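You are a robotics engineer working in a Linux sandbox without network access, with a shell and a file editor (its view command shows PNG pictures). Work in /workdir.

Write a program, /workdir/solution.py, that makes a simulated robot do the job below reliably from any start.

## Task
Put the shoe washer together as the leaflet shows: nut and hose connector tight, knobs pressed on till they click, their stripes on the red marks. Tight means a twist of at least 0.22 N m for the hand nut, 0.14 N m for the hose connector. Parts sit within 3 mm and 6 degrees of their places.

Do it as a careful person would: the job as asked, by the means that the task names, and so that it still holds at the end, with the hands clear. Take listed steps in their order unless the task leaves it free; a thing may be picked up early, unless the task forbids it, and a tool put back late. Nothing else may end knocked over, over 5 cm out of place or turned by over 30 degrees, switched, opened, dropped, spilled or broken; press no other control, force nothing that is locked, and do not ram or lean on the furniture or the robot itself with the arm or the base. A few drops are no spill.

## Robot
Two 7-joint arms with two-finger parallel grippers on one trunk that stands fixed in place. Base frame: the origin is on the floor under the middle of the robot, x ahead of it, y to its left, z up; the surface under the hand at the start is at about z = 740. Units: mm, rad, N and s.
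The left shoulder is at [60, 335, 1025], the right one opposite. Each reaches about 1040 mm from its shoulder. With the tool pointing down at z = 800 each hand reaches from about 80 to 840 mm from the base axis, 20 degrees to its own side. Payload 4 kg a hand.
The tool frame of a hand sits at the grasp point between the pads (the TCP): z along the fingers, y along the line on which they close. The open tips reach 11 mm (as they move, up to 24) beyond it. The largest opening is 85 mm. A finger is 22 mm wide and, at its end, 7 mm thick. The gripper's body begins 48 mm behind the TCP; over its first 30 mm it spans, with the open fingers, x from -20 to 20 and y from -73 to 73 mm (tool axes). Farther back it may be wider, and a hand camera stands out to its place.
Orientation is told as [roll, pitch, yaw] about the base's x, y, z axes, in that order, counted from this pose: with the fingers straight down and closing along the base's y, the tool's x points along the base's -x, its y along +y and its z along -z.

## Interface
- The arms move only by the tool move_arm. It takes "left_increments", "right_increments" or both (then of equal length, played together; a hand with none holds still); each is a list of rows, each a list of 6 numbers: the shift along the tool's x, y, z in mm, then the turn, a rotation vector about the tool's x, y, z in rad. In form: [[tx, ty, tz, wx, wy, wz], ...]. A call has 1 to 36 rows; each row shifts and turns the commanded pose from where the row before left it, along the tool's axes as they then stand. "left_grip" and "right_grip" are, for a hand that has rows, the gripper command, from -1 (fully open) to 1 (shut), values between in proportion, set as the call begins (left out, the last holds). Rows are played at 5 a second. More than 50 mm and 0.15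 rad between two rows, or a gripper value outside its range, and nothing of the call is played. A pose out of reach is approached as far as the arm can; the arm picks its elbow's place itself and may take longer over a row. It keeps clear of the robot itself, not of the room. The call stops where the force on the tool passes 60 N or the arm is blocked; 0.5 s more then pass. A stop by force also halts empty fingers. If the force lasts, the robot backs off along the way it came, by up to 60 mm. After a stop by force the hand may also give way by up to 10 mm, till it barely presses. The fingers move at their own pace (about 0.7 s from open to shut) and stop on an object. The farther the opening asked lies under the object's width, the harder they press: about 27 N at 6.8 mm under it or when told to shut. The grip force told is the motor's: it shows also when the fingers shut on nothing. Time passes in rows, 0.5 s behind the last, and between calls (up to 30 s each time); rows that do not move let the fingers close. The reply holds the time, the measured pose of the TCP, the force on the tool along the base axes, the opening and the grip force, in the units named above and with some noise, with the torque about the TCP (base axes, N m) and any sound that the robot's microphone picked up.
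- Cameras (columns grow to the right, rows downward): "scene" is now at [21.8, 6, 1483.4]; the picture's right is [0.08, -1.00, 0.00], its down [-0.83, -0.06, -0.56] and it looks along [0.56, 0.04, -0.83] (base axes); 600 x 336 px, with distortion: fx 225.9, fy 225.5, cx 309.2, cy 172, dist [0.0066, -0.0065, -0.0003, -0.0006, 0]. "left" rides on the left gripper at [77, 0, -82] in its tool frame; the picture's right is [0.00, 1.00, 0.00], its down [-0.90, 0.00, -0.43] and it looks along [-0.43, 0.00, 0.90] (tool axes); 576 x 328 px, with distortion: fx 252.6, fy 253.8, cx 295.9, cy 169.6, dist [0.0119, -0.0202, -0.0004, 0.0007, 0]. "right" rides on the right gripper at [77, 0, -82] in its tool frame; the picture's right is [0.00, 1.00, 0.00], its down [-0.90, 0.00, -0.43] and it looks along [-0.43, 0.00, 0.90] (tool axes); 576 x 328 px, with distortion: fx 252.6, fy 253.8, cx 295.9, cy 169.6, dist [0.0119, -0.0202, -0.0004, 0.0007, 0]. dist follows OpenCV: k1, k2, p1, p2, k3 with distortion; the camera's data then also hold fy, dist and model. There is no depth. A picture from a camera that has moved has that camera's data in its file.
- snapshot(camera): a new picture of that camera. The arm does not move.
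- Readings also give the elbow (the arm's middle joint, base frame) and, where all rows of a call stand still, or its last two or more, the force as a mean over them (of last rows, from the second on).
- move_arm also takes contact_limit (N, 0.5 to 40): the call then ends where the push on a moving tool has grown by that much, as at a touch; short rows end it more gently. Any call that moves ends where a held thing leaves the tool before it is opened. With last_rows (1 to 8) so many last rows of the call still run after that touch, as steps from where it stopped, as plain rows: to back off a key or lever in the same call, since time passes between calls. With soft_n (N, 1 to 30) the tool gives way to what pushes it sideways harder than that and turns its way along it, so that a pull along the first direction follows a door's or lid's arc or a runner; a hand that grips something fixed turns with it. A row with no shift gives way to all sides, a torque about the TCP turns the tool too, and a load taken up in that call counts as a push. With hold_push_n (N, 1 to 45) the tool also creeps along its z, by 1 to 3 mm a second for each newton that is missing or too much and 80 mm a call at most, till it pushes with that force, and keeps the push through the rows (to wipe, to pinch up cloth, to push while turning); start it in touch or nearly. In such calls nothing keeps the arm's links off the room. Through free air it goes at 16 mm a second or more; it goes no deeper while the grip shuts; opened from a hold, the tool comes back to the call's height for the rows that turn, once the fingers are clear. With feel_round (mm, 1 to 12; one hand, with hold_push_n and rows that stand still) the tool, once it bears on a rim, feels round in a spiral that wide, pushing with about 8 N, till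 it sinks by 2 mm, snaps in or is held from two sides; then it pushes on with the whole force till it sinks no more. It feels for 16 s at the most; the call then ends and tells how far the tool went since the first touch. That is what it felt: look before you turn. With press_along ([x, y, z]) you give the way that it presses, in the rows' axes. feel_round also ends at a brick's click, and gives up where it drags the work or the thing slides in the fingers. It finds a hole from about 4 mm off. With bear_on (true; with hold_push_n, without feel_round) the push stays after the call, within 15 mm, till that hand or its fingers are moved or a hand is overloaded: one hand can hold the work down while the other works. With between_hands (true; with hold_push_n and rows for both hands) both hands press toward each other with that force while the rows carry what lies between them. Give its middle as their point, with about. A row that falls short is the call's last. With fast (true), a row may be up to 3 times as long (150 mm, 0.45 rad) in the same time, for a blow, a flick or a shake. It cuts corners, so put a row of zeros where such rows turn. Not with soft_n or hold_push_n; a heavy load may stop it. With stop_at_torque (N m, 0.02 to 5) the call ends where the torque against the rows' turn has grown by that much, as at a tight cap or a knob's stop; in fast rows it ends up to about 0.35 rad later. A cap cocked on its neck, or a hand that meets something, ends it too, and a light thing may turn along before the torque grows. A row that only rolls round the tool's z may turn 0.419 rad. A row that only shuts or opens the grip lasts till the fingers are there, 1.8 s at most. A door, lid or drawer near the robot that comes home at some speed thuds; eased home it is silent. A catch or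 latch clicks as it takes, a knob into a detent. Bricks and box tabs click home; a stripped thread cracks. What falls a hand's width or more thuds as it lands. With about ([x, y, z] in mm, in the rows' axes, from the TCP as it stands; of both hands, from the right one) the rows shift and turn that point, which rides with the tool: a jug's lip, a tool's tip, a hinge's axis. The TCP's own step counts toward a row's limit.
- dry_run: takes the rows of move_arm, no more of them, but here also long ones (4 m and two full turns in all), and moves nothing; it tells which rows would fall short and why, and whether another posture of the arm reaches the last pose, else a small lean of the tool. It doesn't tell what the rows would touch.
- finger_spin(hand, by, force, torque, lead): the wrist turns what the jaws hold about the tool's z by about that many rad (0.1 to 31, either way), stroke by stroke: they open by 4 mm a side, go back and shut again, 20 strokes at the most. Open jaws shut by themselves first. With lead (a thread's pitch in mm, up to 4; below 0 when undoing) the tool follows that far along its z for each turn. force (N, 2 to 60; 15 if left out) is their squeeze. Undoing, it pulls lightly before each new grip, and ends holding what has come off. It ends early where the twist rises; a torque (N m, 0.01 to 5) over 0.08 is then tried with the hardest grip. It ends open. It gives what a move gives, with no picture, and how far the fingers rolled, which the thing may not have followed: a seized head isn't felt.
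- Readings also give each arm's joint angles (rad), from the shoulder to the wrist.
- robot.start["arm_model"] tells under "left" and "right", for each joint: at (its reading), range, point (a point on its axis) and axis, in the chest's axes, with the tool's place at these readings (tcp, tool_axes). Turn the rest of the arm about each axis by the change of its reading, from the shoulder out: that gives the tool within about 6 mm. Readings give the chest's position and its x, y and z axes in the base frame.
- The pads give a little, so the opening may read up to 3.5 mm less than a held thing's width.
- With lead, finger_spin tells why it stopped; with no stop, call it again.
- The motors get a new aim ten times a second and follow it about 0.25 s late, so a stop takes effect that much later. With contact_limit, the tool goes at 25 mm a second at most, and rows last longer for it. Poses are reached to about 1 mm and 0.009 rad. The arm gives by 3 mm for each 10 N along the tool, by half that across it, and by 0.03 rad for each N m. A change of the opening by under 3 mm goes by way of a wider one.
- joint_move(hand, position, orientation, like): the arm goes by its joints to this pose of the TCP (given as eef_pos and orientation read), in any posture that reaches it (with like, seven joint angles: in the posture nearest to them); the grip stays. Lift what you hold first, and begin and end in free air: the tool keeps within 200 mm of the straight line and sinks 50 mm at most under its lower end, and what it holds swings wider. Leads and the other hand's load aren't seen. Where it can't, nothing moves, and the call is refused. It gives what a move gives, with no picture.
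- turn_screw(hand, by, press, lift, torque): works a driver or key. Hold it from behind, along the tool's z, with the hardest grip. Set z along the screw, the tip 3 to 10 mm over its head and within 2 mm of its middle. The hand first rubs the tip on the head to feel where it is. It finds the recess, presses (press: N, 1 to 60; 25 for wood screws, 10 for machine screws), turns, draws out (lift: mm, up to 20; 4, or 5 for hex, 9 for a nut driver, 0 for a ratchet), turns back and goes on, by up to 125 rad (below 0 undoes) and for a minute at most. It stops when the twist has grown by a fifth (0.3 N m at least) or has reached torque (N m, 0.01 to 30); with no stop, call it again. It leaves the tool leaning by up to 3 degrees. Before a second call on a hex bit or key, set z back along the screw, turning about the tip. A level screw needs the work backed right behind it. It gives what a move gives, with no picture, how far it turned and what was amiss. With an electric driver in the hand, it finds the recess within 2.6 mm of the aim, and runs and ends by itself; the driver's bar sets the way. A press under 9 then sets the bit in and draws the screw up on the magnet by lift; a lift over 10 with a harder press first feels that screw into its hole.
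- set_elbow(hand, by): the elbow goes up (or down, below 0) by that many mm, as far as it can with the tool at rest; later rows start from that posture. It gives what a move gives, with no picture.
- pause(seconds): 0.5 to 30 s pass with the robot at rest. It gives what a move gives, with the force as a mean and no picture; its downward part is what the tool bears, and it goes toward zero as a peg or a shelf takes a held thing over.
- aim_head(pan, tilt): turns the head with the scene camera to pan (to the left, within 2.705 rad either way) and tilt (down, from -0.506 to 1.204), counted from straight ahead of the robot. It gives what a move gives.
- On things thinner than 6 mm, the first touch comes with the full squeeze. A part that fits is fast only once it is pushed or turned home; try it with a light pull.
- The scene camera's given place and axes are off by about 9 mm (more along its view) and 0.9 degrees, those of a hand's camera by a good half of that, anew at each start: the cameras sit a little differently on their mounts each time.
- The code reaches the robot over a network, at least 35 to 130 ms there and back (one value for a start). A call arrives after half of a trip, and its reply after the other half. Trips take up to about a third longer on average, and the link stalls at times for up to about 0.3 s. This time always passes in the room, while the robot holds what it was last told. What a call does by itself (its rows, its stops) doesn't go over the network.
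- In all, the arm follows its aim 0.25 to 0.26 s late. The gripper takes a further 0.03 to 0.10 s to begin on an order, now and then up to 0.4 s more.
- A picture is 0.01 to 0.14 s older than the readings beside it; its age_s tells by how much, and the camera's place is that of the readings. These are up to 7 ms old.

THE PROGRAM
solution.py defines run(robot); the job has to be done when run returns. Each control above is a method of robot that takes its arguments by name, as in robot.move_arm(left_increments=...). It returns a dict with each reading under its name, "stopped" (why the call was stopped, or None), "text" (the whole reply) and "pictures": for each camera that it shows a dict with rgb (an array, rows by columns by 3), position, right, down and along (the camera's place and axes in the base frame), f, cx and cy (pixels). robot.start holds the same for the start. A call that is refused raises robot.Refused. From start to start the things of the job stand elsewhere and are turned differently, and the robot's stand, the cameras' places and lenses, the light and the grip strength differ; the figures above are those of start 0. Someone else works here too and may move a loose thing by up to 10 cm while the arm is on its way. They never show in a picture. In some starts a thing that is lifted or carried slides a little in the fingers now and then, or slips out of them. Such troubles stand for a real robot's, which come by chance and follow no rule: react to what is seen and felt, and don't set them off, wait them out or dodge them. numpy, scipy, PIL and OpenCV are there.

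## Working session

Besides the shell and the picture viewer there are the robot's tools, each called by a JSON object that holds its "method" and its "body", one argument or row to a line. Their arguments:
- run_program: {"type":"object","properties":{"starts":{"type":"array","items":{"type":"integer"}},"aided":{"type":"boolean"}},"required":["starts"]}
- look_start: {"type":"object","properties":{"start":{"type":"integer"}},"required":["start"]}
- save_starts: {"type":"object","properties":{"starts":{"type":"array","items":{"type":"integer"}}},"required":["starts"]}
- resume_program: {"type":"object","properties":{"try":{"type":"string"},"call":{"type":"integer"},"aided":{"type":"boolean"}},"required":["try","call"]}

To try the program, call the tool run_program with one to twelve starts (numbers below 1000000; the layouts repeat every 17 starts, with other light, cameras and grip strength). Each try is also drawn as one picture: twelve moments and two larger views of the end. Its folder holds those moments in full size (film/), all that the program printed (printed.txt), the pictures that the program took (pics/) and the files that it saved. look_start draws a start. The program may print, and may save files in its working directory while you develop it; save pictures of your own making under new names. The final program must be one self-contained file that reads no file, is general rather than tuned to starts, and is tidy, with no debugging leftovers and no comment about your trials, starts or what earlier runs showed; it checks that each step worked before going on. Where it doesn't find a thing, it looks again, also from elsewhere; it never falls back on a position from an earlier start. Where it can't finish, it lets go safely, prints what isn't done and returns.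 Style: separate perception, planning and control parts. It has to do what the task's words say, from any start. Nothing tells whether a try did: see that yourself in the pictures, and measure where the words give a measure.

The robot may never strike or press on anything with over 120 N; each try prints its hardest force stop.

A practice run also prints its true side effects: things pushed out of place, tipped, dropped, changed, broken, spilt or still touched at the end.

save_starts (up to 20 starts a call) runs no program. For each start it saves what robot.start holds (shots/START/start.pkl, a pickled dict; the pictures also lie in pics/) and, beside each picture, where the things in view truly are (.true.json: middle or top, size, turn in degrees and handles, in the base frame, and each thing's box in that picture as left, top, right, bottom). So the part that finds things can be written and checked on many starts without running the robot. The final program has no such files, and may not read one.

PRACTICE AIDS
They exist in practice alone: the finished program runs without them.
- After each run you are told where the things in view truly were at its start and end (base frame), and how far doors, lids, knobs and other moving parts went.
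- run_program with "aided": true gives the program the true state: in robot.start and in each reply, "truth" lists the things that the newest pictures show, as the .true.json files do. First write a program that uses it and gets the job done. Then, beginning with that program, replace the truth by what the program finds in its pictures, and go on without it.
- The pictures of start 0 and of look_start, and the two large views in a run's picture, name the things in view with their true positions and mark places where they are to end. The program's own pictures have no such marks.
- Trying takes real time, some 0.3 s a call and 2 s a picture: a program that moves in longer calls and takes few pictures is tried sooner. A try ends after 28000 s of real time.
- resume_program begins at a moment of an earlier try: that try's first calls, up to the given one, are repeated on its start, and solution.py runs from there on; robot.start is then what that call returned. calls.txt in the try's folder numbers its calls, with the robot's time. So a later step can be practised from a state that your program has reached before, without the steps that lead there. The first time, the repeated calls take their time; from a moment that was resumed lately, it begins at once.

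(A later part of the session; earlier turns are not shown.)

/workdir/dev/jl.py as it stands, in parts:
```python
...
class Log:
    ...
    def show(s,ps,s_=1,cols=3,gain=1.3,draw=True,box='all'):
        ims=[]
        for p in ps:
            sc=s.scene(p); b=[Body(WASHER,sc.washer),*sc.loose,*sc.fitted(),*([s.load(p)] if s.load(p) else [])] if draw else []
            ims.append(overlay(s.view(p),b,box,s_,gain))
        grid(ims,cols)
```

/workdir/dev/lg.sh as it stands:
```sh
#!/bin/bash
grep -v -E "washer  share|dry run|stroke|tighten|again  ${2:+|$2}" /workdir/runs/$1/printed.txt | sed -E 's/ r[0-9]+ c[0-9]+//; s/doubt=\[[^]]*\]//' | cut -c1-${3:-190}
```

```bash
cd /workdir; for s in 224 225 226 227 228 229 230 231 232; do echo == $s snaps $(grep -c "HEARD  what=snap" runs/026_start$s/printed.txt); grep -E "^Trying|^Not|^Stopp|^Withd|SKIP" runs/026_start$s/printed.txt | cut -c1-120 | uniq -c; done; dev/lg.sh 026_start224 "laid|lower" 175 | awk '/plan lint/{c++} c>=1' | head -70
```

```text
== 224 snaps 2
      1 Trying again: the wall brush left the fingers.
      1 Trying again: the wall brush didn't go in.
      2 Trying again: the wall brush left the fingers.
      6 Trying again: no lint filter can be gripped.
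      1 t2020 r3166 c1170 p198 SKIP STEP  
      1 Trying again: the hose connector left the fingers.
      4 Trying again: no hose connector can be gripped.
      1 t2310 r3445 c1354 p238 SKIP STEP  
      1 Not fitted: hose connector.
== 225 snaps 2
== 226 snaps 2
      1 Trying again: the wash disc left the fingers.
      1 Trying again: the hand nut left the fingers.
      1 Trying again: the wall brush left the fingers.
      1 Trying again: the hose connector left the fingers.
== 227 snaps 2
== 228 snaps 2
== 229 snaps 2
      1 Trying again: the knob wasn't where it had been.
== 230 snaps 2
      1 Trying again: the wall brush wasn't where it had been.
== 231 snaps 2
      1 Trying again: the fingers missed the hose connector.
== 232 snaps 2
      1 Trying again: the fingers missed the yellow brush ring.
      2 Trying again: the yellow brush ring wasn't where it had been.
t1927 p183 plan lint filter @[639.5, -389.0, 916.8] yaw -32.6 lean 180 side=right cost=0.44 slant=0.13 opening=45.00 seat=[-0.00 -134.05 84.00] way=rail
t1927 p184 confirm lint filter @[642.2, -390.7, 740.1] yaw 58.0 lean 0 share=0.91 overlap=0.86 views=1.00 moved=[-0.26 0.23 0.00 0.00 -0.00 0.52]
t1935 p184 grip  blocked=False opening=23.40 width=23.00 F=[0.35 0.19 -0.23] M=[0.00 -0.05 0.00] off=[0.53 0.13 -0.15 -0.10 -0.38 0.09]
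t1947 p185 held lint filter  slip=[0.00 -0.00 0.00 -0.00 -0.00 -0.00] slant=0.11 drop=0.00 w=22.70 q=[0.62 0.51 0.74 0.88 -0.35 1.85 1.49]
t1966 p185 pull  held=True F=[1.17 1.04 -0.40] off=[0.17 0.23 3.91] start=[0.00 0.75]
t1971 p186 seated lint filter  share=0.89 overlap=0.85 views=0.93 error=[0.15 -0.25 0.94 2.16]
t1984 p188 reassess lint filter @[486.2, 419.9, 750.9] yaw -92.4 lean 89 share=0.80 overlap=0.60 moved=[1.96 0.05]
Trying again: no lint filter can be gripped.
t1991 p190 reassess lint filter @[485.4, 419.7, 751.7] yaw -91.8 lean 90 share=0.74 overlap=0.62 moved=[1.07 0.03]
Trying again: no lint filter can be gripped.
t1999 p192 reassess lint filter @[486.3, 419.3, 751.7] yaw -91.5 lean 91 share=0.77 overlap=0.61 moved=[0.88 0.01]
Trying again: no lint filter can be gripped.
t2006 p194 reassess lint filter @[486.1, 419.7, 751.4] yaw -91.7 lean 90 share=0.75 overlap=0.61 moved=[0.54 0.01]
Trying again: no lint filter can be gripped.
t2013 p196 reassess lint filter @[486.3, 419.8, 751.3] yaw -91.8 lean 90 share=0.72 overlap=0.61 moved=[0.24 0.01]
Trying again: no lint filter can be gripped.
t2020 p198 reassess lint filter @[485.8, 419.5, 752.0] yaw -91.5 lean 90 share=0.79 overlap=0.62 moved=[0.84 0.01]
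Trying again: no lint filter can be gripped.
t2020 p198 SKIP STEP  
t2025 p198 plan knob @[638.1, 176.9, 769.1] yaw -74.7 lean 153 side=left cost=1.77 slant=27.00 opening=54.00 seat=[190.00 36.00 235.00] way=click
t2025 p199 confirm knob @[640.3, 169.1, 740.0] yaw -33.4 lean 0 share=0.72 overlap=0.87 views=1.00 moved=[0.13 -0.10 -0.00 -0.00 -0.00 -3.66]
t2033 p199 grip  blocked=False opening=32.90 width=32.00 F=[0.08 -0.04 0.08] M=[0.00 -0.02 -0.02] off=[0.66 0.17 -0.46 -0.10 0.10 0.19]
t2041 p200 held knob  slip=[-0.14 0.17 0.00 0.51 -0.02 -1.00] slant=27.10 drop=0.00 w=32.90 q=[0.32 0.83 -0.27 0.77 0.04 1.11 0.35]
t2054 p200 HEARD  what=snap
t2059 p201 seated knob  share=0.96 overlap=0.89 views=1.00 error=[0.76 -0.23 1.94 2.91]
t2069 p202 seated knob  share=0.96 overlap=0.88 views=1.00 error=[0.71 -0.49 2.14 0.14]
t2076 p202 plan knob @[375.7, -382.9, 769.1] yaw -45.2 lean 153 side=left cost=2.20 slant=27.00 opening=54.00 seat=[190.00 100.00 235.00] way=click
t2076 p203 confirm knob @[382.5, -387.4, 740.0] yaw -6.6 lean 0 share=0.85 overlap=0.86 views=1.00 moved=[1.19 1.19 -0.00 -0.00 -0.00 -6.36]
t2084 p203 grip  blocked=False opening=32.50 width=32.00 F=[0.13 0.00 -0.20] M=[-0.02 -0.01 0.02] off=[-0.07 0.55 0.40 0.12 -0.01 -0.00]
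t2094 p204 held knob  slip=[-0.01 0.24 0.01 0.28 0.00 -0.58] slant=26.70 drop=0.00 w=32.50 q=[0.20 0.78 -0.28 0.89 -0.01 1.08 0.46]
t2100 p204 HEARD  what=snap
t2104 p205 seated knob  share=0.96 overlap=0.88 views=1.00 error=[0.89 -0.28 2.08 3.49]
t2114 p206 seated knob  share=0.96 overlap=0.87 views=1.00 error=[0.71 -0.50 1.98 -0.10]
t2129 p206 ELBOW  sag=63.91 now=[386.10 -287.90 1289.70] q=[0.15 0.88 0.40 1.21 -0.21 0.65 -0.26]
t2129 p206 plan soap cup @[782.6, -413.9, 782.7] yaw -25.6 lean 153 side=right cost=1.28 slant=27.00 opening=58.00 seat=[190.00 -33.00 235.00] way=set
t2129 p207 confirm soap cup @[789.4, -418.2, 740.0] yaw 64.2 lean 0 share=0.94 overlap=0.85 views=1.00 moved=[-0.92 -0.17 0.00 -0.00 -0.00 -0.18]
t2136 p207 grip  blocked=False opening=36.00 width=36.00 F=[0.18 -0.21 0.15] M=[0.00 -0.01 -0.01] off=[-0.54 0.21 0.69 0.17 0.21 0.11]
t2144 p208 held soap cup  slip=[-0.00 0.00 0.00 -0.00 -0.00 0.00] slant=26.59 drop=0.00 w=36.00 q=[0.59 0.68 0.34 1.03 -0.04 1.03 -0.38]
t2151 p209 seated soap cup  share=0.92 overlap=0.64 views=1.00 error=[0.40 0.15 -0.15 0.32]
t2162 p209 plan hose connector @[457.9, -533.0, 768.4] yaw 86.2 lean 166 side=right cost=1.42 slant=14.00 opening=50.50 seat=[190.00 -100.00 235.00] way=screw
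t2162 p210 confirm hose connector @[458.2, -528.9, 740.0] yaw -143.4 lean 0 share=0.90 overlap=0.73 views=1.00 moved=[0.21 0.20 -0.00 0.00 -0.00 -4.62]
t2168 p210 grip  blocked=False opening=28.80 width=28.50 F=[-0.30 0.19 0.02] M=[0.02 -0.03 -0.01] off=[-0.36 -0.05 -0.52 -0.06 -0.02 -0.22]
t2176 p210 HEARD  what=thud
t2176 p210 STOP @[564.9, -380.8, 1021.4] yaw 55.1 lean 168 text=time: 2175.7 left_eef_pos: [378.6, 606.2, 1120.4] left_orientation: [-0.002, 0.204, -3.141] left_ft_force: [-0.
Trying again: the hose connector left the fingers.
t2176 p210 SEARCH  missing=[hose connector] place=[564.90 -380.80 1021.40]
t2187 p213 found hose connector @[575.5, -223.0, 754.0] yaw 168.4 lean 90 m=[0.80 2.00 0.61]
t2198 p215 reassess hose connector @[575.4, -222.3, 755.7] yaw 76.2 lean 108 share=0.86 overlap=0.86 moved=[1.89 1.99]
t2212 p218 reassess hose connector @[575.7, -222.4, 755.9] yaw 63.5 lean 108 share=0.89 overlap=0.85 moved=[0.28 0.47]
t2222 p220 reassess hose connector @[576.0, -222.3, 757.4] yaw 64.1 lean 108 share=0.91 overlap=0.86 moved=[1.54 0.01]
t2236 p223 reassess hose connector @[575.8, -222.4, 756.2] yaw 65.3 lean 108 share=0.87 overlap=0.85 moved=[1.24 0.04]
Trying again: no hose connector can be gripped.
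t2246 p225 reassess hose connector @[575.7, -222.4, 756.5] yaw 82.2 lean 108 share=0.90 overlap=0.87 moved=[0.40 0.74]
t2261 p228 reassess hose connector @[575.9, -222.4, 756.5] yaw -100.6 lean 108 share=0.84 overlap=0.85 moved=[0.22 2.97]
Trying again: no hose connector can be gripped.
t2271 p230 reassess hose connector @[575.6, -222.6, 757.0] yaw -100.7 lean 108 share=0.89 overlap=0.87 moved=[0.63 0.01]
t2286 p233 reassess hose connector @[575.9, -222.4, 756.9] yaw -113.5 lean 108 share=0.86 overlap=0.84 moved=[0.38 0.52]
Trying again: no hose connector can be gripped.
t2295 p235 reassess hose connector @[575.7, -222.2, 756.1] yaw -113.8 lean 108 share=0.88 overlap=0.87 moved=[0.87 0.01]
t2310 p238 reassess hose connector @[575.9, -222.5, 756.4] yaw 21.3 lean 108 share=0.85 overlap=0.85 moved=[0.48 2.52]
Trying again: no hose connector can be gripped.
t2310 p238 SKIP STEP  
t2325 p241 seated hand nut  share=0.74 overlap=0.54 views=3.00 error=[0.04 -0.83 -0.58 8.58]
t2325 p241 seated wall brush  share=0.83 overlap=0.89 views=1.56 error=[0.75 -1.24 2.12 0.83]
t2325 p241 seated wall brush  share=0.73 overlap=0.87 views=1.66 error=[1.46 -0.25 0.42 3.58]
t2325 p241 seated wall brush  share=0.84 overlap=0.81 views=2.24 error=[-0.75 0.98 -0.05 -2.50]
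t2325 p241 seated wall brush  share=0.76 overlap=0.79 views=2.57 error=[1.29 -1.07 0.27 3.49]
t2325 p241 seated wall brush  share=0.76 overlap=0.84 views=2.69 error=[-1.03 0.03 2.07 -1.89]
t2325 p241 seated wall brush  share=0.84 overlap=0.81 views=2.70 error=[0.21 -0.80 0.88 4.43]
t2325 p241 seated lint filter  share=0.75 overlap=0.89 views=2.91 error=[0.85 -1.20 0.15 2.40]
```

```bash
cd /workdir; dev/lg.sh 026_start224 "laid|lower|grip  |seated|confirm" 150 | awk '/plan wall/{c++} c>=1' | awk '/plan lint/{exit} {print}' | head -70; cd dev; export OMP_NUM_THREADS=1 OPENBLAS_NUM_THREADS=1; cat > k4.py <<'EOF'
from jl import *
L=Log(26,224); L.show([187,188,216,219],1,2)
EOF
python3 k4.py
```

```text
t673 p47 plan wall brush @[445.4, -384.3, 916.8] yaw 11.4 lean 180 side=right cost=0.30 slant=0.00 opening=45.00 seat=[-129.05 0.00 84.00] way=rail
t688 p49 held wall brush  slip=[0.00 0.00 0.00 -0.00 -0.00 0.00] slant=0.24 drop=0.00 w=22.90 q=[0.42 0.35 -0.43 1.08 0.15 1.74 -0.84]
t721 p49 pull  held=True F=[-0.12 0.70 -0.60] off=[-0.26 -0.58 9.40] start=[0.00 0.00]
t737 p50 plan wall brush @[432.3, 497.9, 916.8] yaw -86.1 lean 180 side=left cost=0.30 slant=0.00 opening=45.00 seat=[-91.25 91.25 84.00] way=rail
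Trying again: the wall brush left the fingers.
t746 p51 SEARCH  missing=[wall brush] place=[432.50 497.70 986.70]
t747 p51 STOP @[432.5, 497.8, 986.6] yaw -85.5 lean 180 text=time: 747.1 left_eef_pos: [432.5, 497.8, 986.6] left_orientation: [0.0, 0.002, 1.649] lef
t756 p54 weak wall brush @[585.6, 432.2, 740.0] yaw 12.6 lean 0 overlap=0.22 views=2.91
t756 p54 weak lint filter @[494.1, 433.8, 740.0] yaw -79.4 lean 0 overlap=0.09 views=2.95
t756 p54 found wall brush @[428.0, 542.9, 752.3] yaw 51.1 lean 90 m=[0.87 3.00 0.89]
t756 p54 found wall brush @[593.2, 449.0, 740.0] yaw -9.7 lean 0 m=[0.81 1.96 0.48]
t756 p54 SEARCH  missing=[lint filter] place=[432.50 497.70 986.70]
t780 p56 SEARCH  missing=[lint filter] place=[432.50 497.70 986.70]
t808 p65 SEARCH  missing=[lint filter] place=[432.50 497.70 986.70]
t846 p72 SEARCH  missing=[lint filter] place=[432.50 497.70 986.70]
t893 p81 SEARCH  missing=[lint filter] place=[432.50 497.70 986.70]
t937 p88 SEARCH  missing=[lint filter] place=[432.50 497.70 986.70]
t937 p88 SEARCH  missing=[lint filter] place=[321.60 -615.00 1084.40]
t955 p91 SEARCH  missing=[lint filter] place=[321.60 -615.00 1084.40]
t971 p93 SEARCH  missing=[lint filter] place=[321.60 -615.00 1084.40]
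t996 p102 SEARCH  missing=[lint filter] place=[321.60 -615.00 1084.40]
t1032 p109 SEARCH  missing=[lint filter] place=[321.60 -615.00 1084.40]
t1076 p118 SEARCH  missing=[lint filter] place=[321.60 -615.00 1084.40]
t1118 p125 SEARCH  missing=[lint filter] place=[321.60 -615.00 1084.40]
t1139 p127 reassess wall brush @[428.5, 542.8, 753.6] yaw 53.1 lean 91 share=0.87 overlap=0.89 moved=[1.47 0.02]
t1155 p129 reassess wall brush @[590.1, 452.0, 740.0] yaw -9.1 lean 0 share=0.75 overlap=0.80 moved=[4.31 0.01]
t1160 p129 plan wall brush @[591.4, 460.0, 916.8] yaw -99.1 lean 180 side=left cost=0.30 slant=0.00 opening=45.00 seat=[-91.25 91.25 84.00] way=rail
t1161 p130 plan wall brush @[591.4, 460.1, 916.8] yaw -98.9 lean 180 side=left cost=0.31 slant=0.00 opening=45.00 seat=[-91.25 91.25 84.00] way=rail
t1163 p131 plan wall brush @[591.4, 460.0, 916.8] yaw -98.9 lean 180 side=left cost=0.31 slant=0.00 opening=45.00 seat=[-91.25 91.25 84.00] way=rail
t1180 p133 held wall brush  slip=[0.00 0.00 0.00 -0.00 -0.00 -0.00] slant=0.26 drop=0.00 w=22.60 q=[0.82 0.43 0.35 0.94 -0.15 1.80 0.28]
t1238 p134 held wall brush  slip=[0.00 0.00 0.00 -0.00 -0.00 -0.00] slant=0.59 drop=0.00 w=22.60 q=[0.78 0.42 0.26 0.94 -0.10 1.80 0.25]
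t1279 p135 held wall brush  slip=[-0.00 0.00 0.00 0.00 0.00 0.00] slant=0.17 drop=0.00 w=22.60 q=[0.74 0.42 0.20 0.95 -0.08 1.78 0.24]
t1292 p136 held wall brush  slip=[-2.31 -0.12 -1.44 0.22 4.85 -0.00] slant=0.21 drop=0.00 w=22.60 q=[0.76 0.42 0.23 0.94 -0.09 1.79 0.24]
t1294 p137 held wall brush  slip=[0.00 -0.00 0.00 0.00 0.00 0.00] slant=4.99 drop=0.00 w=22.60 q=[0.75 0.50 0.23 0.83 -0.10 1.91 0.24]
Trying again: the wall brush didn't go in.
t1334 p138 held wall brush  slip=[-0.00 -0.00 0.00 0.00 0.00 -0.00] slant=4.99 drop=0.00 w=22.60 q=[0.35 0.73 0.44 1.07 -0.29 1.49 0.08]
Trying again: the wall brush left the fingers.
t1336 p138 SEARCH  missing=[wall brush lint filter] place=[610.50 245.00 929.00]
t1337 p138 STOP @[610.4, 245.1, 929.1] yaw -1.7 lean 175 text=time: 1336.8 left_eef_pos: [610.4, 245.1, 929.1] left_orientation: [0.003, -0.087, 3.112
t1350 p141 found wall brush @[625.2, 243.8, 755.5] yaw 88.3 lean 91 m=[0.83 2.85 0.95]
t1350 p141 SEARCH  missing=[lint filter] place=[610.50 245.00 929.00]
t1372 p143 found lint filter @[484.9, 421.3, 747.8] yaw -95.8 lean 83 m=[0.84 0.49 0.50]
t1383 p145 reassess wall brush @[625.1, 243.7, 756.5] yaw 87.8 lean 91 share=0.92 overlap=0.88 moved=[1.04 0.01]
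t1395 p145 plan wall brush @[632.4, -523.6, 916.9] yaw -21.8 lean 180 side=right cost=0.32 slant=0.32 opening=45.00 seat=[-91.25 -91.25 84.00] way=rai
t1410 p147 held wall brush  slip=[0.00 -0.00 -0.00 -0.00 -0.00 0.00] slant=0.21 drop=0.00 w=22.80 q=[0.90 0.28 0.67 1.19 -0.18 1.72 0.48]
t1432 p148 held wall brush  slip=[-1.55 -0.27 7.65 -0.75 2.92 0.02] slant=0.16 drop=0.00 w=23.20 q=[0.89 0.28 0.67 1.19 -0.18 1.73 0.48]
t1452 p148 pull  held=True F=[0.04 1.06 0.50] off=[-0.35 2.26 0.02] start=[0.00 0.75]
t1464 p149 plan wall brush @[639.6, -281.6, 919.0] yaw -86.8 lean 166 side=right cost=0.97 slant=14.00 opening=38.00 seat=[-91.25 91.25 84.00] way=rai
t1475 p150 STOP @[639.0, -280.5, 989.0] yaw -84.9 lean 166 text=time: 1474.9 left_eef_pos: [379.4, 605.4, 1119.8] left_orientation: [0.0, 0.195, 3.14]
Trying again: the wall brush left the fingers.
t1475 p150 SEARCH  missing=[wall brush] place=[639.00 -280.50 989.00]
t1487 p153 found wall brush @[642.1, -285.6, 740.0] yaw -83.9 lean 0 m=[0.86 2.83 0.74]
t1502 p155 reassess wall brush @[642.8, -285.5, 740.0] yaw -82.6 lean 0 share=0.87 overlap=0.91 moved=[0.75 0.02]
t1507 p155 plan wall brush @[650.9, -284.5, 916.8] yaw 7.4 lean 180 side=right cost=1.18 slant=0.00 opening=45.00 seat=[-91.25 91.25 84.00] way=rail
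t1526 p157 held wall brush  slip=[-0.00 0.00 0.00 -0.00 0.00 0.00] slant=0.11 drop=0.00 w=22.60 q=[0.74 0.61 -0.10 0.62 0.06 1.91 1.53]
t1558 p157 pull  held=True F=[-0.41 1.76 0.30] off=[0.37 0.34 8.48] start=[0.00 0.00]
t1569 p158 plan wall brush @[447.9, 250.0, 767.0] yaw 175.0 lean 135 side=right cost=3.80 slant=44.61 opening=45.00 seat=[91.25 -91.25 84.00] way=rail
t1591 p160 held wall brush  slip=[-0.00 -0.00 0.00 0.00 -0.00 -0.00] slant=46.12 drop=0.00 w=22.90 q=[1.09 0.61 0.78 1.05 0.35 1.38 -1.31]
t1612 p160 pull  held=True F=[-0.17 0.84 -1.20] off=[0.06 0.06 3.45] start=[0.00 0.75]
t1632 p161 plan wall brush @[494.6, 481.4, 774.6] yaw -33.2 lean 155 side=left cost=2.47 slant=25.03 opening=54.00 seat=[98.06 551.76 15.55] way=rest
t1656 p163 held wall brush  slip=[-0.00 0.00 0.00 -0.00 -0.00 0.00] slant=24.72 drop=0.00 w=32.40 q=[-0.35 1.00 0.57 1.15 -0.84 1.45 -1.49]
t1670 p165 reassess wall brush @[654.6, 492.9, 751.1] yaw -131.8 lean 89 share=0.93 overlap=0.94 moved=[4.65 0.02]
t1682 p165 plan wall brush @[515.0, 601.9, 776.1] yaw -23.2 lean 134 side=left cost=3.95 slant=45.54 opening=38.00 seat=[91.25 91.25 84.00] way=rail
t1705 p167 held wall brush  slip=[-0.00 0.00 0.00 -0.00 0.00 -0.00] slant=46.07 drop=0.00 w=16.50 q=[0.22 0.28 -0.07 1.44 -0.53 0.77 -2.34]
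t1723 p167 pull  held=True F=[-0.13 -0.43 0.90] off=[-0.43 -1.05 4.71] start=[0.00 0.00]
t1748 p170 plan wall brush @[773.4, 379.0, 804.0] yaw -2.2 lean 149 side=left cost=2.70 slant=31.18 opening=54.00 seat=[-62.96 538.33 14.86] way=rest
t1769 p172 held wall brush  slip=[0.00 0.00 0.00 -0.00 -0.00 0.00] slant=19.37 drop=0.00 w=32.80 q=[-0.41 0.80 0.27 1.47 -0.23 1.25 -1.58]
t1788 p174 reassess wall brush @[495.3, 483.7, 751.3] yaw -141.8 lean 89 share=0.94 overlap=0.94 moved=[3.64 0.05]
t1803 p174 plan wall brush @[375.7, 611.6, 776.3] yaw -36.4 lean 143 side=left cost=3.01 slant=37.16 opening=38.00 seat=[-32.85 601.65 -0.03] way=rest
t1826 p176 held wall brush  slip=[-0.00 -0.00 -0.00 -0.00 -0.00 0.00] slant=55.29 drop=0.00 w=16.40 q=[-1.08 0.56 -0.12 1.84 -1.11 1.06 -0.87]
```

View /workdir/v/a.png

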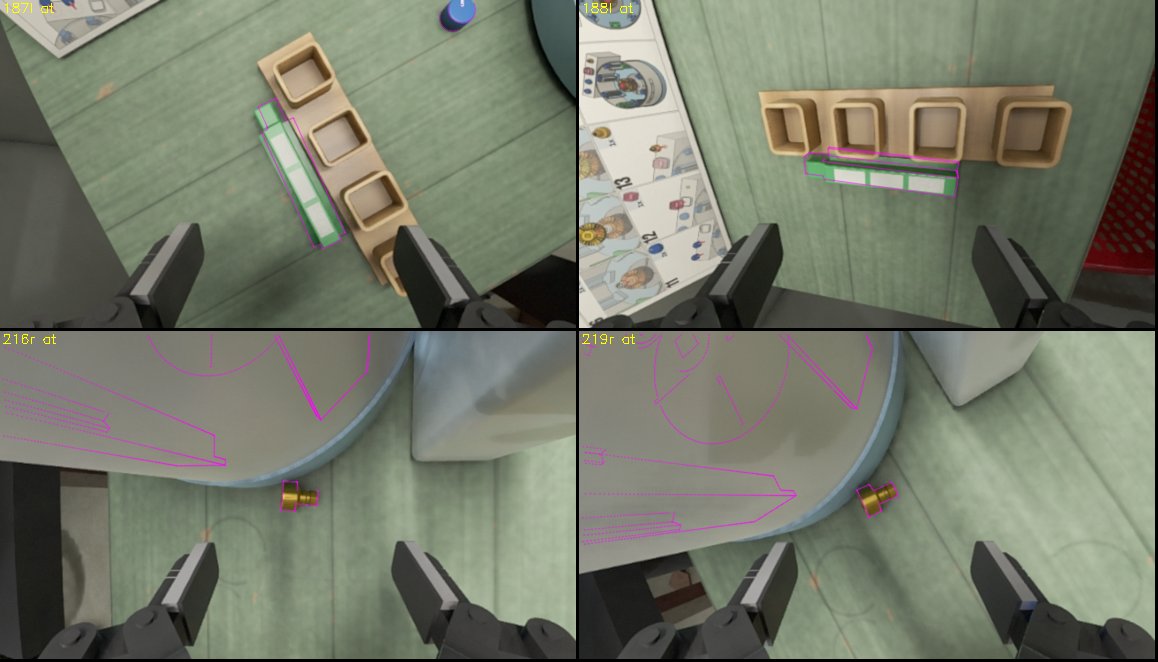

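```bash
cd /workdir; grep -v "^$" src/20_shapes.py | sed -n '1,118p' | cut -c1-130 | grep -nE "HULL|RACK|TUB|hull" ; sed -n '/^WASHER_HULL/,/^[A-Z]*[A-Z] = /p;/^RACK/,/^$/p' src/20_shapes.py; sed -n '/^def finger_tip/,$p' src/20_shapes.py; cat dev/h6.py
```

```text
5:TUB_INSIDE, TUB_OUTSIDE, TUB_FLOOR, TUB_TOP = 151.7, 156.0, 60.0, 234.0
14:        return block(colour, x, y, (TUB_FLOOR, top), spin=angle, edges="t")
15:    return [piece((SLOT_BACK, TUB_INSIDE), (-24, 24), RAIL_TOP),
22:    cylinder("casing", TUB_OUTSIDE, (0, TUB_TOP), edges="h", hole=(TUB_INSIDE,) * 3 + (TUB_TOP - TUB_FLOOR + 1,)),
24:    cylinder("pale", TUB_INSIDE, (TUB_FLOOR - 1, TUB_FLOOR), edges=""),
27:    cylinder("steel", 22, (TUB_FLOOR, SPINDLE_SEAT), edges="t"),
39:WASHER_HULL = (
41:    *(block(colour, (front, TUB_INSIDE), (-24, 24), (TUB_FLOOR, top), spin=angle)
47:RACK = (block("wood", (-151, 151), (-35, 35), (0, 8), edges="t"),
49:RACK_ON_TABLE = (*RACK, block("table", (-185, 185), (-50, 50), (-1, 0)))
WASHER_HULL = (
    *WASHER_CORE,
    *(block(colour, (front, TUB_INSIDE), (-24, 24), (TUB_FLOOR, top), spin=angle)
      for angle, colour in RAILS for front, top in ((137, RAIL_TOP), (120, RAIL_FOOT))))

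# The furniture.  The table's frame lies on its top, the leaflet's under the lower edge of its sheet.
TABLE_HEIGHT = 740.0
TABLE = (block("table", (-350, 350), (-600, 600), (-30, 0), edges="t"),)
RACK = (block("wood", (-151, 151), (-35, 35), (0, 8), edges="t"),
        block("wood", (-146, 146), (-29, 29), (8, 39), edges=""))
RACK_ON_TABLE = (*RACK, block("table", (-185, 185), (-50, 50), (-1, 0)))
SHEET = (block("print", (0, 300), (-210, 210), (-3, 0), edges="t"),)
SHEET_ON_STAND = shift(z=4.7) @ turn(y=-deg(60))
STAND = (block("print", (0, 197), (-210, 210), (0, 5)), block("print", (100, 190), (-170, 170), (5, 165)))

def finger_tip(opening):
    return finger_base(opening)[1] + 47.5


@lru_cache
def hand_spheres(opening):
    """Middles and radii of balls that fill the hand and the wrist."""
    (y, z), tip, half = finger_base(opening), finger_tip(opening), opening / 2
    finger = [(x, half + 3.5, tip - 3.5, 3.5) for x in (-7.5, 0, 7.5)]
    finger += [(x, half + 6.5, tip - back, 6.5) for x in (-4.5, 4.5) for back in (11, 21, 31, 41)]
    finger += [(x, *np.add((y, z), share * np.subtract((12.7, -80), (y, z))), 8)
               for x in (-12, 12) for share in (0, 0.3)]
    finger += [(0, *np.add((y + 10, z - 2), share * np.subtract((57, -76), (y + 10, z - 2))), 14)
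               for share in (0, 0.33, 0.67, 1)]
    body = [(x, y, -56, 9) for x in (-12, 12) for y in (-34, -17, 0, 17, 34)] + [(0, y, -82, 24) for y in (-28, 0, 28)]
    body += [(0, 0, -back, 42) for back in (120, 150, 180)] + [(0, 0, -back, 52) for back in (220, 265, 310)]
    body += [(-43, 0, -92, 17), (-43, 0, -110, 17), (80, 0, -98, 24), (55, 0, -113, 15)]
    body += [(58, y, -153, 28) for y in (-25, 0, 25)]
    return np.vstack([finger, np.multiply(finger, (1, -1, 1, 1)), body])


@lru_cache
def finger_solids(opening):
    """Blocks that cover the fingers as the hand's own camera sees them."""
    (y, z), tip, half = finger_base(opening), finger_tip(opening), opening / 2
    pieces = ((12, (half - 0.5, half + 14), (z, tip + 1)), (15, (half + 2, y + 26), (z - 20, z + 12)),
              (21, (y / 2 - 2, 75), (-82, z + 2)))
    return tuple(block("finger", (-depth, depth), np.multiply(sign, across), along)
                 for sign in (-1, 1) for depth, across, along in pieces)
from ds import *
import sys
rng=np.random.default_rng(int(sys.argv[1])); N=int(sys.argv[2]); names=sys.argv[3].split(','); tilts=[float(x) for x in sys.argv[4].split(',')]
for it in range(N):
    n=int(rng.integers(17)); vs,W,table,F,parts=world(n); st=pickle.load(open(f'/workdir/shots/{n}/start.pkl','rb'))
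    sc=Scene(W); sc.table,sc.furniture,sc.loose=table,F,parts; arms=[Arm(s,st) for s in SIDES]; P=Planner(sc,arms)
    kind=[k for nm,k in KINDS.items() if names[it%len(names)] in nm][0]; tilt=deg(tilts[rng.integers(len(tilts))])
    step=[s for s in sc.steps if s[0].kind is kind][-1]
    for s in sc.steps[:sc.steps.index(step)]:
        for seat in s:
            sc.filled[seat]=seat.pose
            if sc.parts(seat.kind): sc.loose.remove(sc.parts(seat.kind)[0])
    if not sc.parts(kind): continue
    origin=sc.parts(kind)[0].middle
    for p in sc.parts(kind): sc.loose.remove(p)
    for k in range(200):
        c=origin+rng.uniform(0,1)*((W@step[0].pose)[:3,3]-origin)+rng.normal(0,35,3)
        A=turn(z=rng.uniform(0,6.3))@turn(y=tilt)@turn(z=rng.integers(4)*np.pi/2 if kind in (CUP,NUT) or kind.is_long else rng.uniform(0,6.3))@shift(z=-kind.height/2); A=raised(A,-Part(kind,A).bounds[0][2])
        part=Part(kind,shift(c[0],c[1],740)@A)
        d=min(b.distance(part.corners()).min() for b in sc.bodies()); dw=Body(WASHER_HULL,W).distance(part.corners()).min()
        if d>0: break
    sc.loose.append(part); holds,widths,_=holds_on(kind); tools=part.pose@holds; best=[]
    for arm in arms:
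        ways=lifted(tools,(0,12,25,42,64,90)); strain=arm.strain(ways).max(1); able=np.flatnonzero((strain<0.9)&(slant(tools)<deg(60)))
        for w in np.unique(widths[able]):
            a=able[widths[able]==w]; a=a[Room(arm,[],w).heights(tools[a])>1]
            if not len(a): continue
            B=P.obstacles(arm,part); r=Room(arm,B,w+11).clearance(ways[a]).min(1); i=a[r.argmax()]
            who=min(B,key=lambda b:Room(arm,[b],w+11).clearance(ways[i]).min()); Rm=Room(arm,[who],w+11); m,rad=Rm._balls(ways[i]); dd=who.distance(m)-rad; li,bi=np.unravel_index(dd.argmin(),dd.shape)
            best.append((round(float(r.max()),1),arm.side,float(w),round(np.degrees(slant(tools[i]))),who.kind.name if isinstance(who,Part) else who.solids[0].colour,int(li),Rm.spheres[bi].round().tolist() if bi<len(Rm.spheres) else 'forearm'))
    b=max(best) if best else None
    if b is None or b[0]<=1.5: print(n,kind.name[:6],round(np.degrees(tilt)),part.middle[:2].round(),f'gap{d:.0f}/{dw:.0f}',b,flush=True)
```

```bash
cd /workdir; sed -n '/^class Kind/,/^DISC\|^def ring\|^RINGS/p' src/20_shapes.py | head -70; sed -n '/^class Part/,/^def \|^class [^P]/p' src/*.py | head -50; sed -n '/^class Body/,/^def /p' src/10_geometry.py | head -50; sed -n '/^class Seat/,/^def /p' src/20_shapes.py
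```

```text
class Kind:
    """A sort of part, in a frame at the middle of its underside as it is fitted."""
    name: str
    solids: tuple
    patch: float            # radius of the patch of its first solid's colour that it is sought by
    widths: tuple           # where it is gripped: a diameter, or a block's widths in the headings in turn
    tip_floor: float        # the finger tips stay above this height
    symmetry: int           # how often it is the same in a full turn; 0 for a round part
    facets: int             # the headings, in a full turn, in which it can be gripped
    grip_at: tuple = (0.0, 0.0)

    @property
    def colour(self):
        return self.solids[0].colour

    @property
    def height(self):
        return max(solid.z[1] for solid in self.solids)

    @property
    def is_long(self):
        return self.height > 100

    @property
    def tumbles(self):
        """Whether it is small and stout enough to come to rest on its side or on its head."""
        return not self.is_long and self.patch < self.height * 1.3

    def tipped(self, x=0.0, y=0.0):
        """The pose that turns it about its middle."""
        return shift(z=self.height / 2) @ turn(x, y) @ shift(z=-self.height / 2)

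    @cached_property
    def spheres(self):
        """Middles and radii of balls that stand for the part while it is carried."""
        if self.is_long:
            back = max(solid.outer.outline[:, 1].max() for solid in self.solids)
            return np.array([(x, y, z, 7) for z in np.linspace(7, 140, 8)
                             for x, y in ((-14, back - 6), (14, back - 6), (0, 9 - back))])
        widest = max(self.solids, key=lambda solid: solid.half[0])
        return np.c_[widest.outer.rim(7, 12)[0] * ((1 - 6 / widest.half[0],) * 2 + (1,)),
                     np.full(len(widest.outer.rim(7, 12)[0]), 7)]


def hub(colour, radius):
    return cylinder(colour, radius, (0, 30), hole=(8.5, 8.5, 0, 30), edges="th")


def ring(colour):
class Part(Body):
    def __init__(self, kind, pose):
        super().__init__(kind.solids, pose)
        self.kind, self.views = kind, []    # the close views that its pose comes from

    @property
    def middle(self):
        return apply(self.pose, (0, 0, self.kind.height / 2))

    @property
    def is_upright(self):
        return lean(self.pose) < 0.01

    @property
    def is_level(self):
        """Whether it is upright or, being one that tumbles, squarely on its side or its head."""
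        return self.is_upright or self.kind.tumbles and abs(wrap(lean(self.pose), np.pi / 2)) < 0.01

    @property
    def above_table(self):
        return self.bounds[0][2] - TABLE_HEIGHT


SPINS = 24      # headings that are tried for a round part


@dataclass(frozen=True, eq=False)
class Seat:
class Body:
    """Solids that stand somewhere together."""
    solids: tuple
    pose: np.ndarray

    def cast(self, origin, rays):
        """Distance to the first solid that each ray meets, its index (-1: none) and its normal."""
        origin, rays = apply(inverse(self.pose), origin), rays @ self.pose[:3, :3]
        depth, index, normals = np.full(len(rays), np.inf), np.full(len(rays), -1), np.zeros_like(rays)
        for number, solid in enumerate(self.solids):
            offset = solid.middle - origin
            near = np.flatnonzero(offset @ offset - (rays @ offset) ** 2 < solid.radius ** 2)
            if len(near):
                reach, normal = solid.hit(origin, rays[near])
                first = reach < depth[near]
                depth[near[first]], index[near[first]], normals[near[first]] = reach[first], number, normal[first]
        return depth, index, normals @ self.pose[:3, :3].T

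    def distance(self, points):
        local = apply(inverse(self.pose), points)
        return np.min([solid.distance(local) for solid in self.solids], axis=0)

    def corners(self):
        return apply(self.pose, corners_of(self.solids))

    @property
    def bounds(self):
        corners = self.corners()
        return corners.min(0), corners.max(0)


def first_hit(bodies, origin, rays):
class Seat:
    """Where a part belongs on the washer, and how it gets there."""
    kind: Kind
    pose: np.ndarray
    way: str        # slide, screw, rail, click, set, or rest for a place on the table
    mouth: float    # height at which the part's underside first meets the washer
    twist: float = 0.0      # of a thread: the twist to tighten it with, in N m
    lead: float = 0.0       # of a thread: its pitch
    travel: float = 0.0     # of a thread: how far above the seat it takes hold

    @property
    def entry(self):
        """How far above its seat the part is when it first meets the washer."""
        return self.mouth - self.pose[2, 3]

    @property
    def goals(self):
        """The part's poses at the seat, in all the headings that will do."""
        count = {"screw": SPINS, "rest": 1}.get(self.way, self.kind.symmetry or SPINS)
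        return np.array([turned(self.pose, 2 * np.pi * number / count) for number in range(count)])


def rail_seats(kind, colour):
```

```bash
cd /workdir; ls; wc -l src/*.py; ls runs | tail -20; free -m
```

```text
__pycache__
build.py
dev
pics
runs
shots
solution.py
src
src_014
src_016
src_018
src_020
src_022
src_023
src_026
start0
truth_all.txt
v
    19 src/00_head.py
   264 src/10_geometry.py
   251 src/20_shapes.py
   243 src/30_vision.py
   465 src/40_finding.py
   131 src/45_scene.py
   212 src/50_paths.py
   273 src/60_grasps.py
   134 src/70_hand.py
   291 src/75_fitting.py
   446 src/80_job.py
  2729 total
022_start2
023_start216
023_start217
023_start218
023_start219
023_start220
023_start221
023_start222
023_start223
024_start222
025_start222
026_start224
026_start225
026_start226
026_start227
026_start228
026_start229
026_start230
026_start231
026_start232
               total        used        free      shared  buff/cache   available
Mem:            3984         361        3549          13         315        3623
Swap:              0           0           0
```

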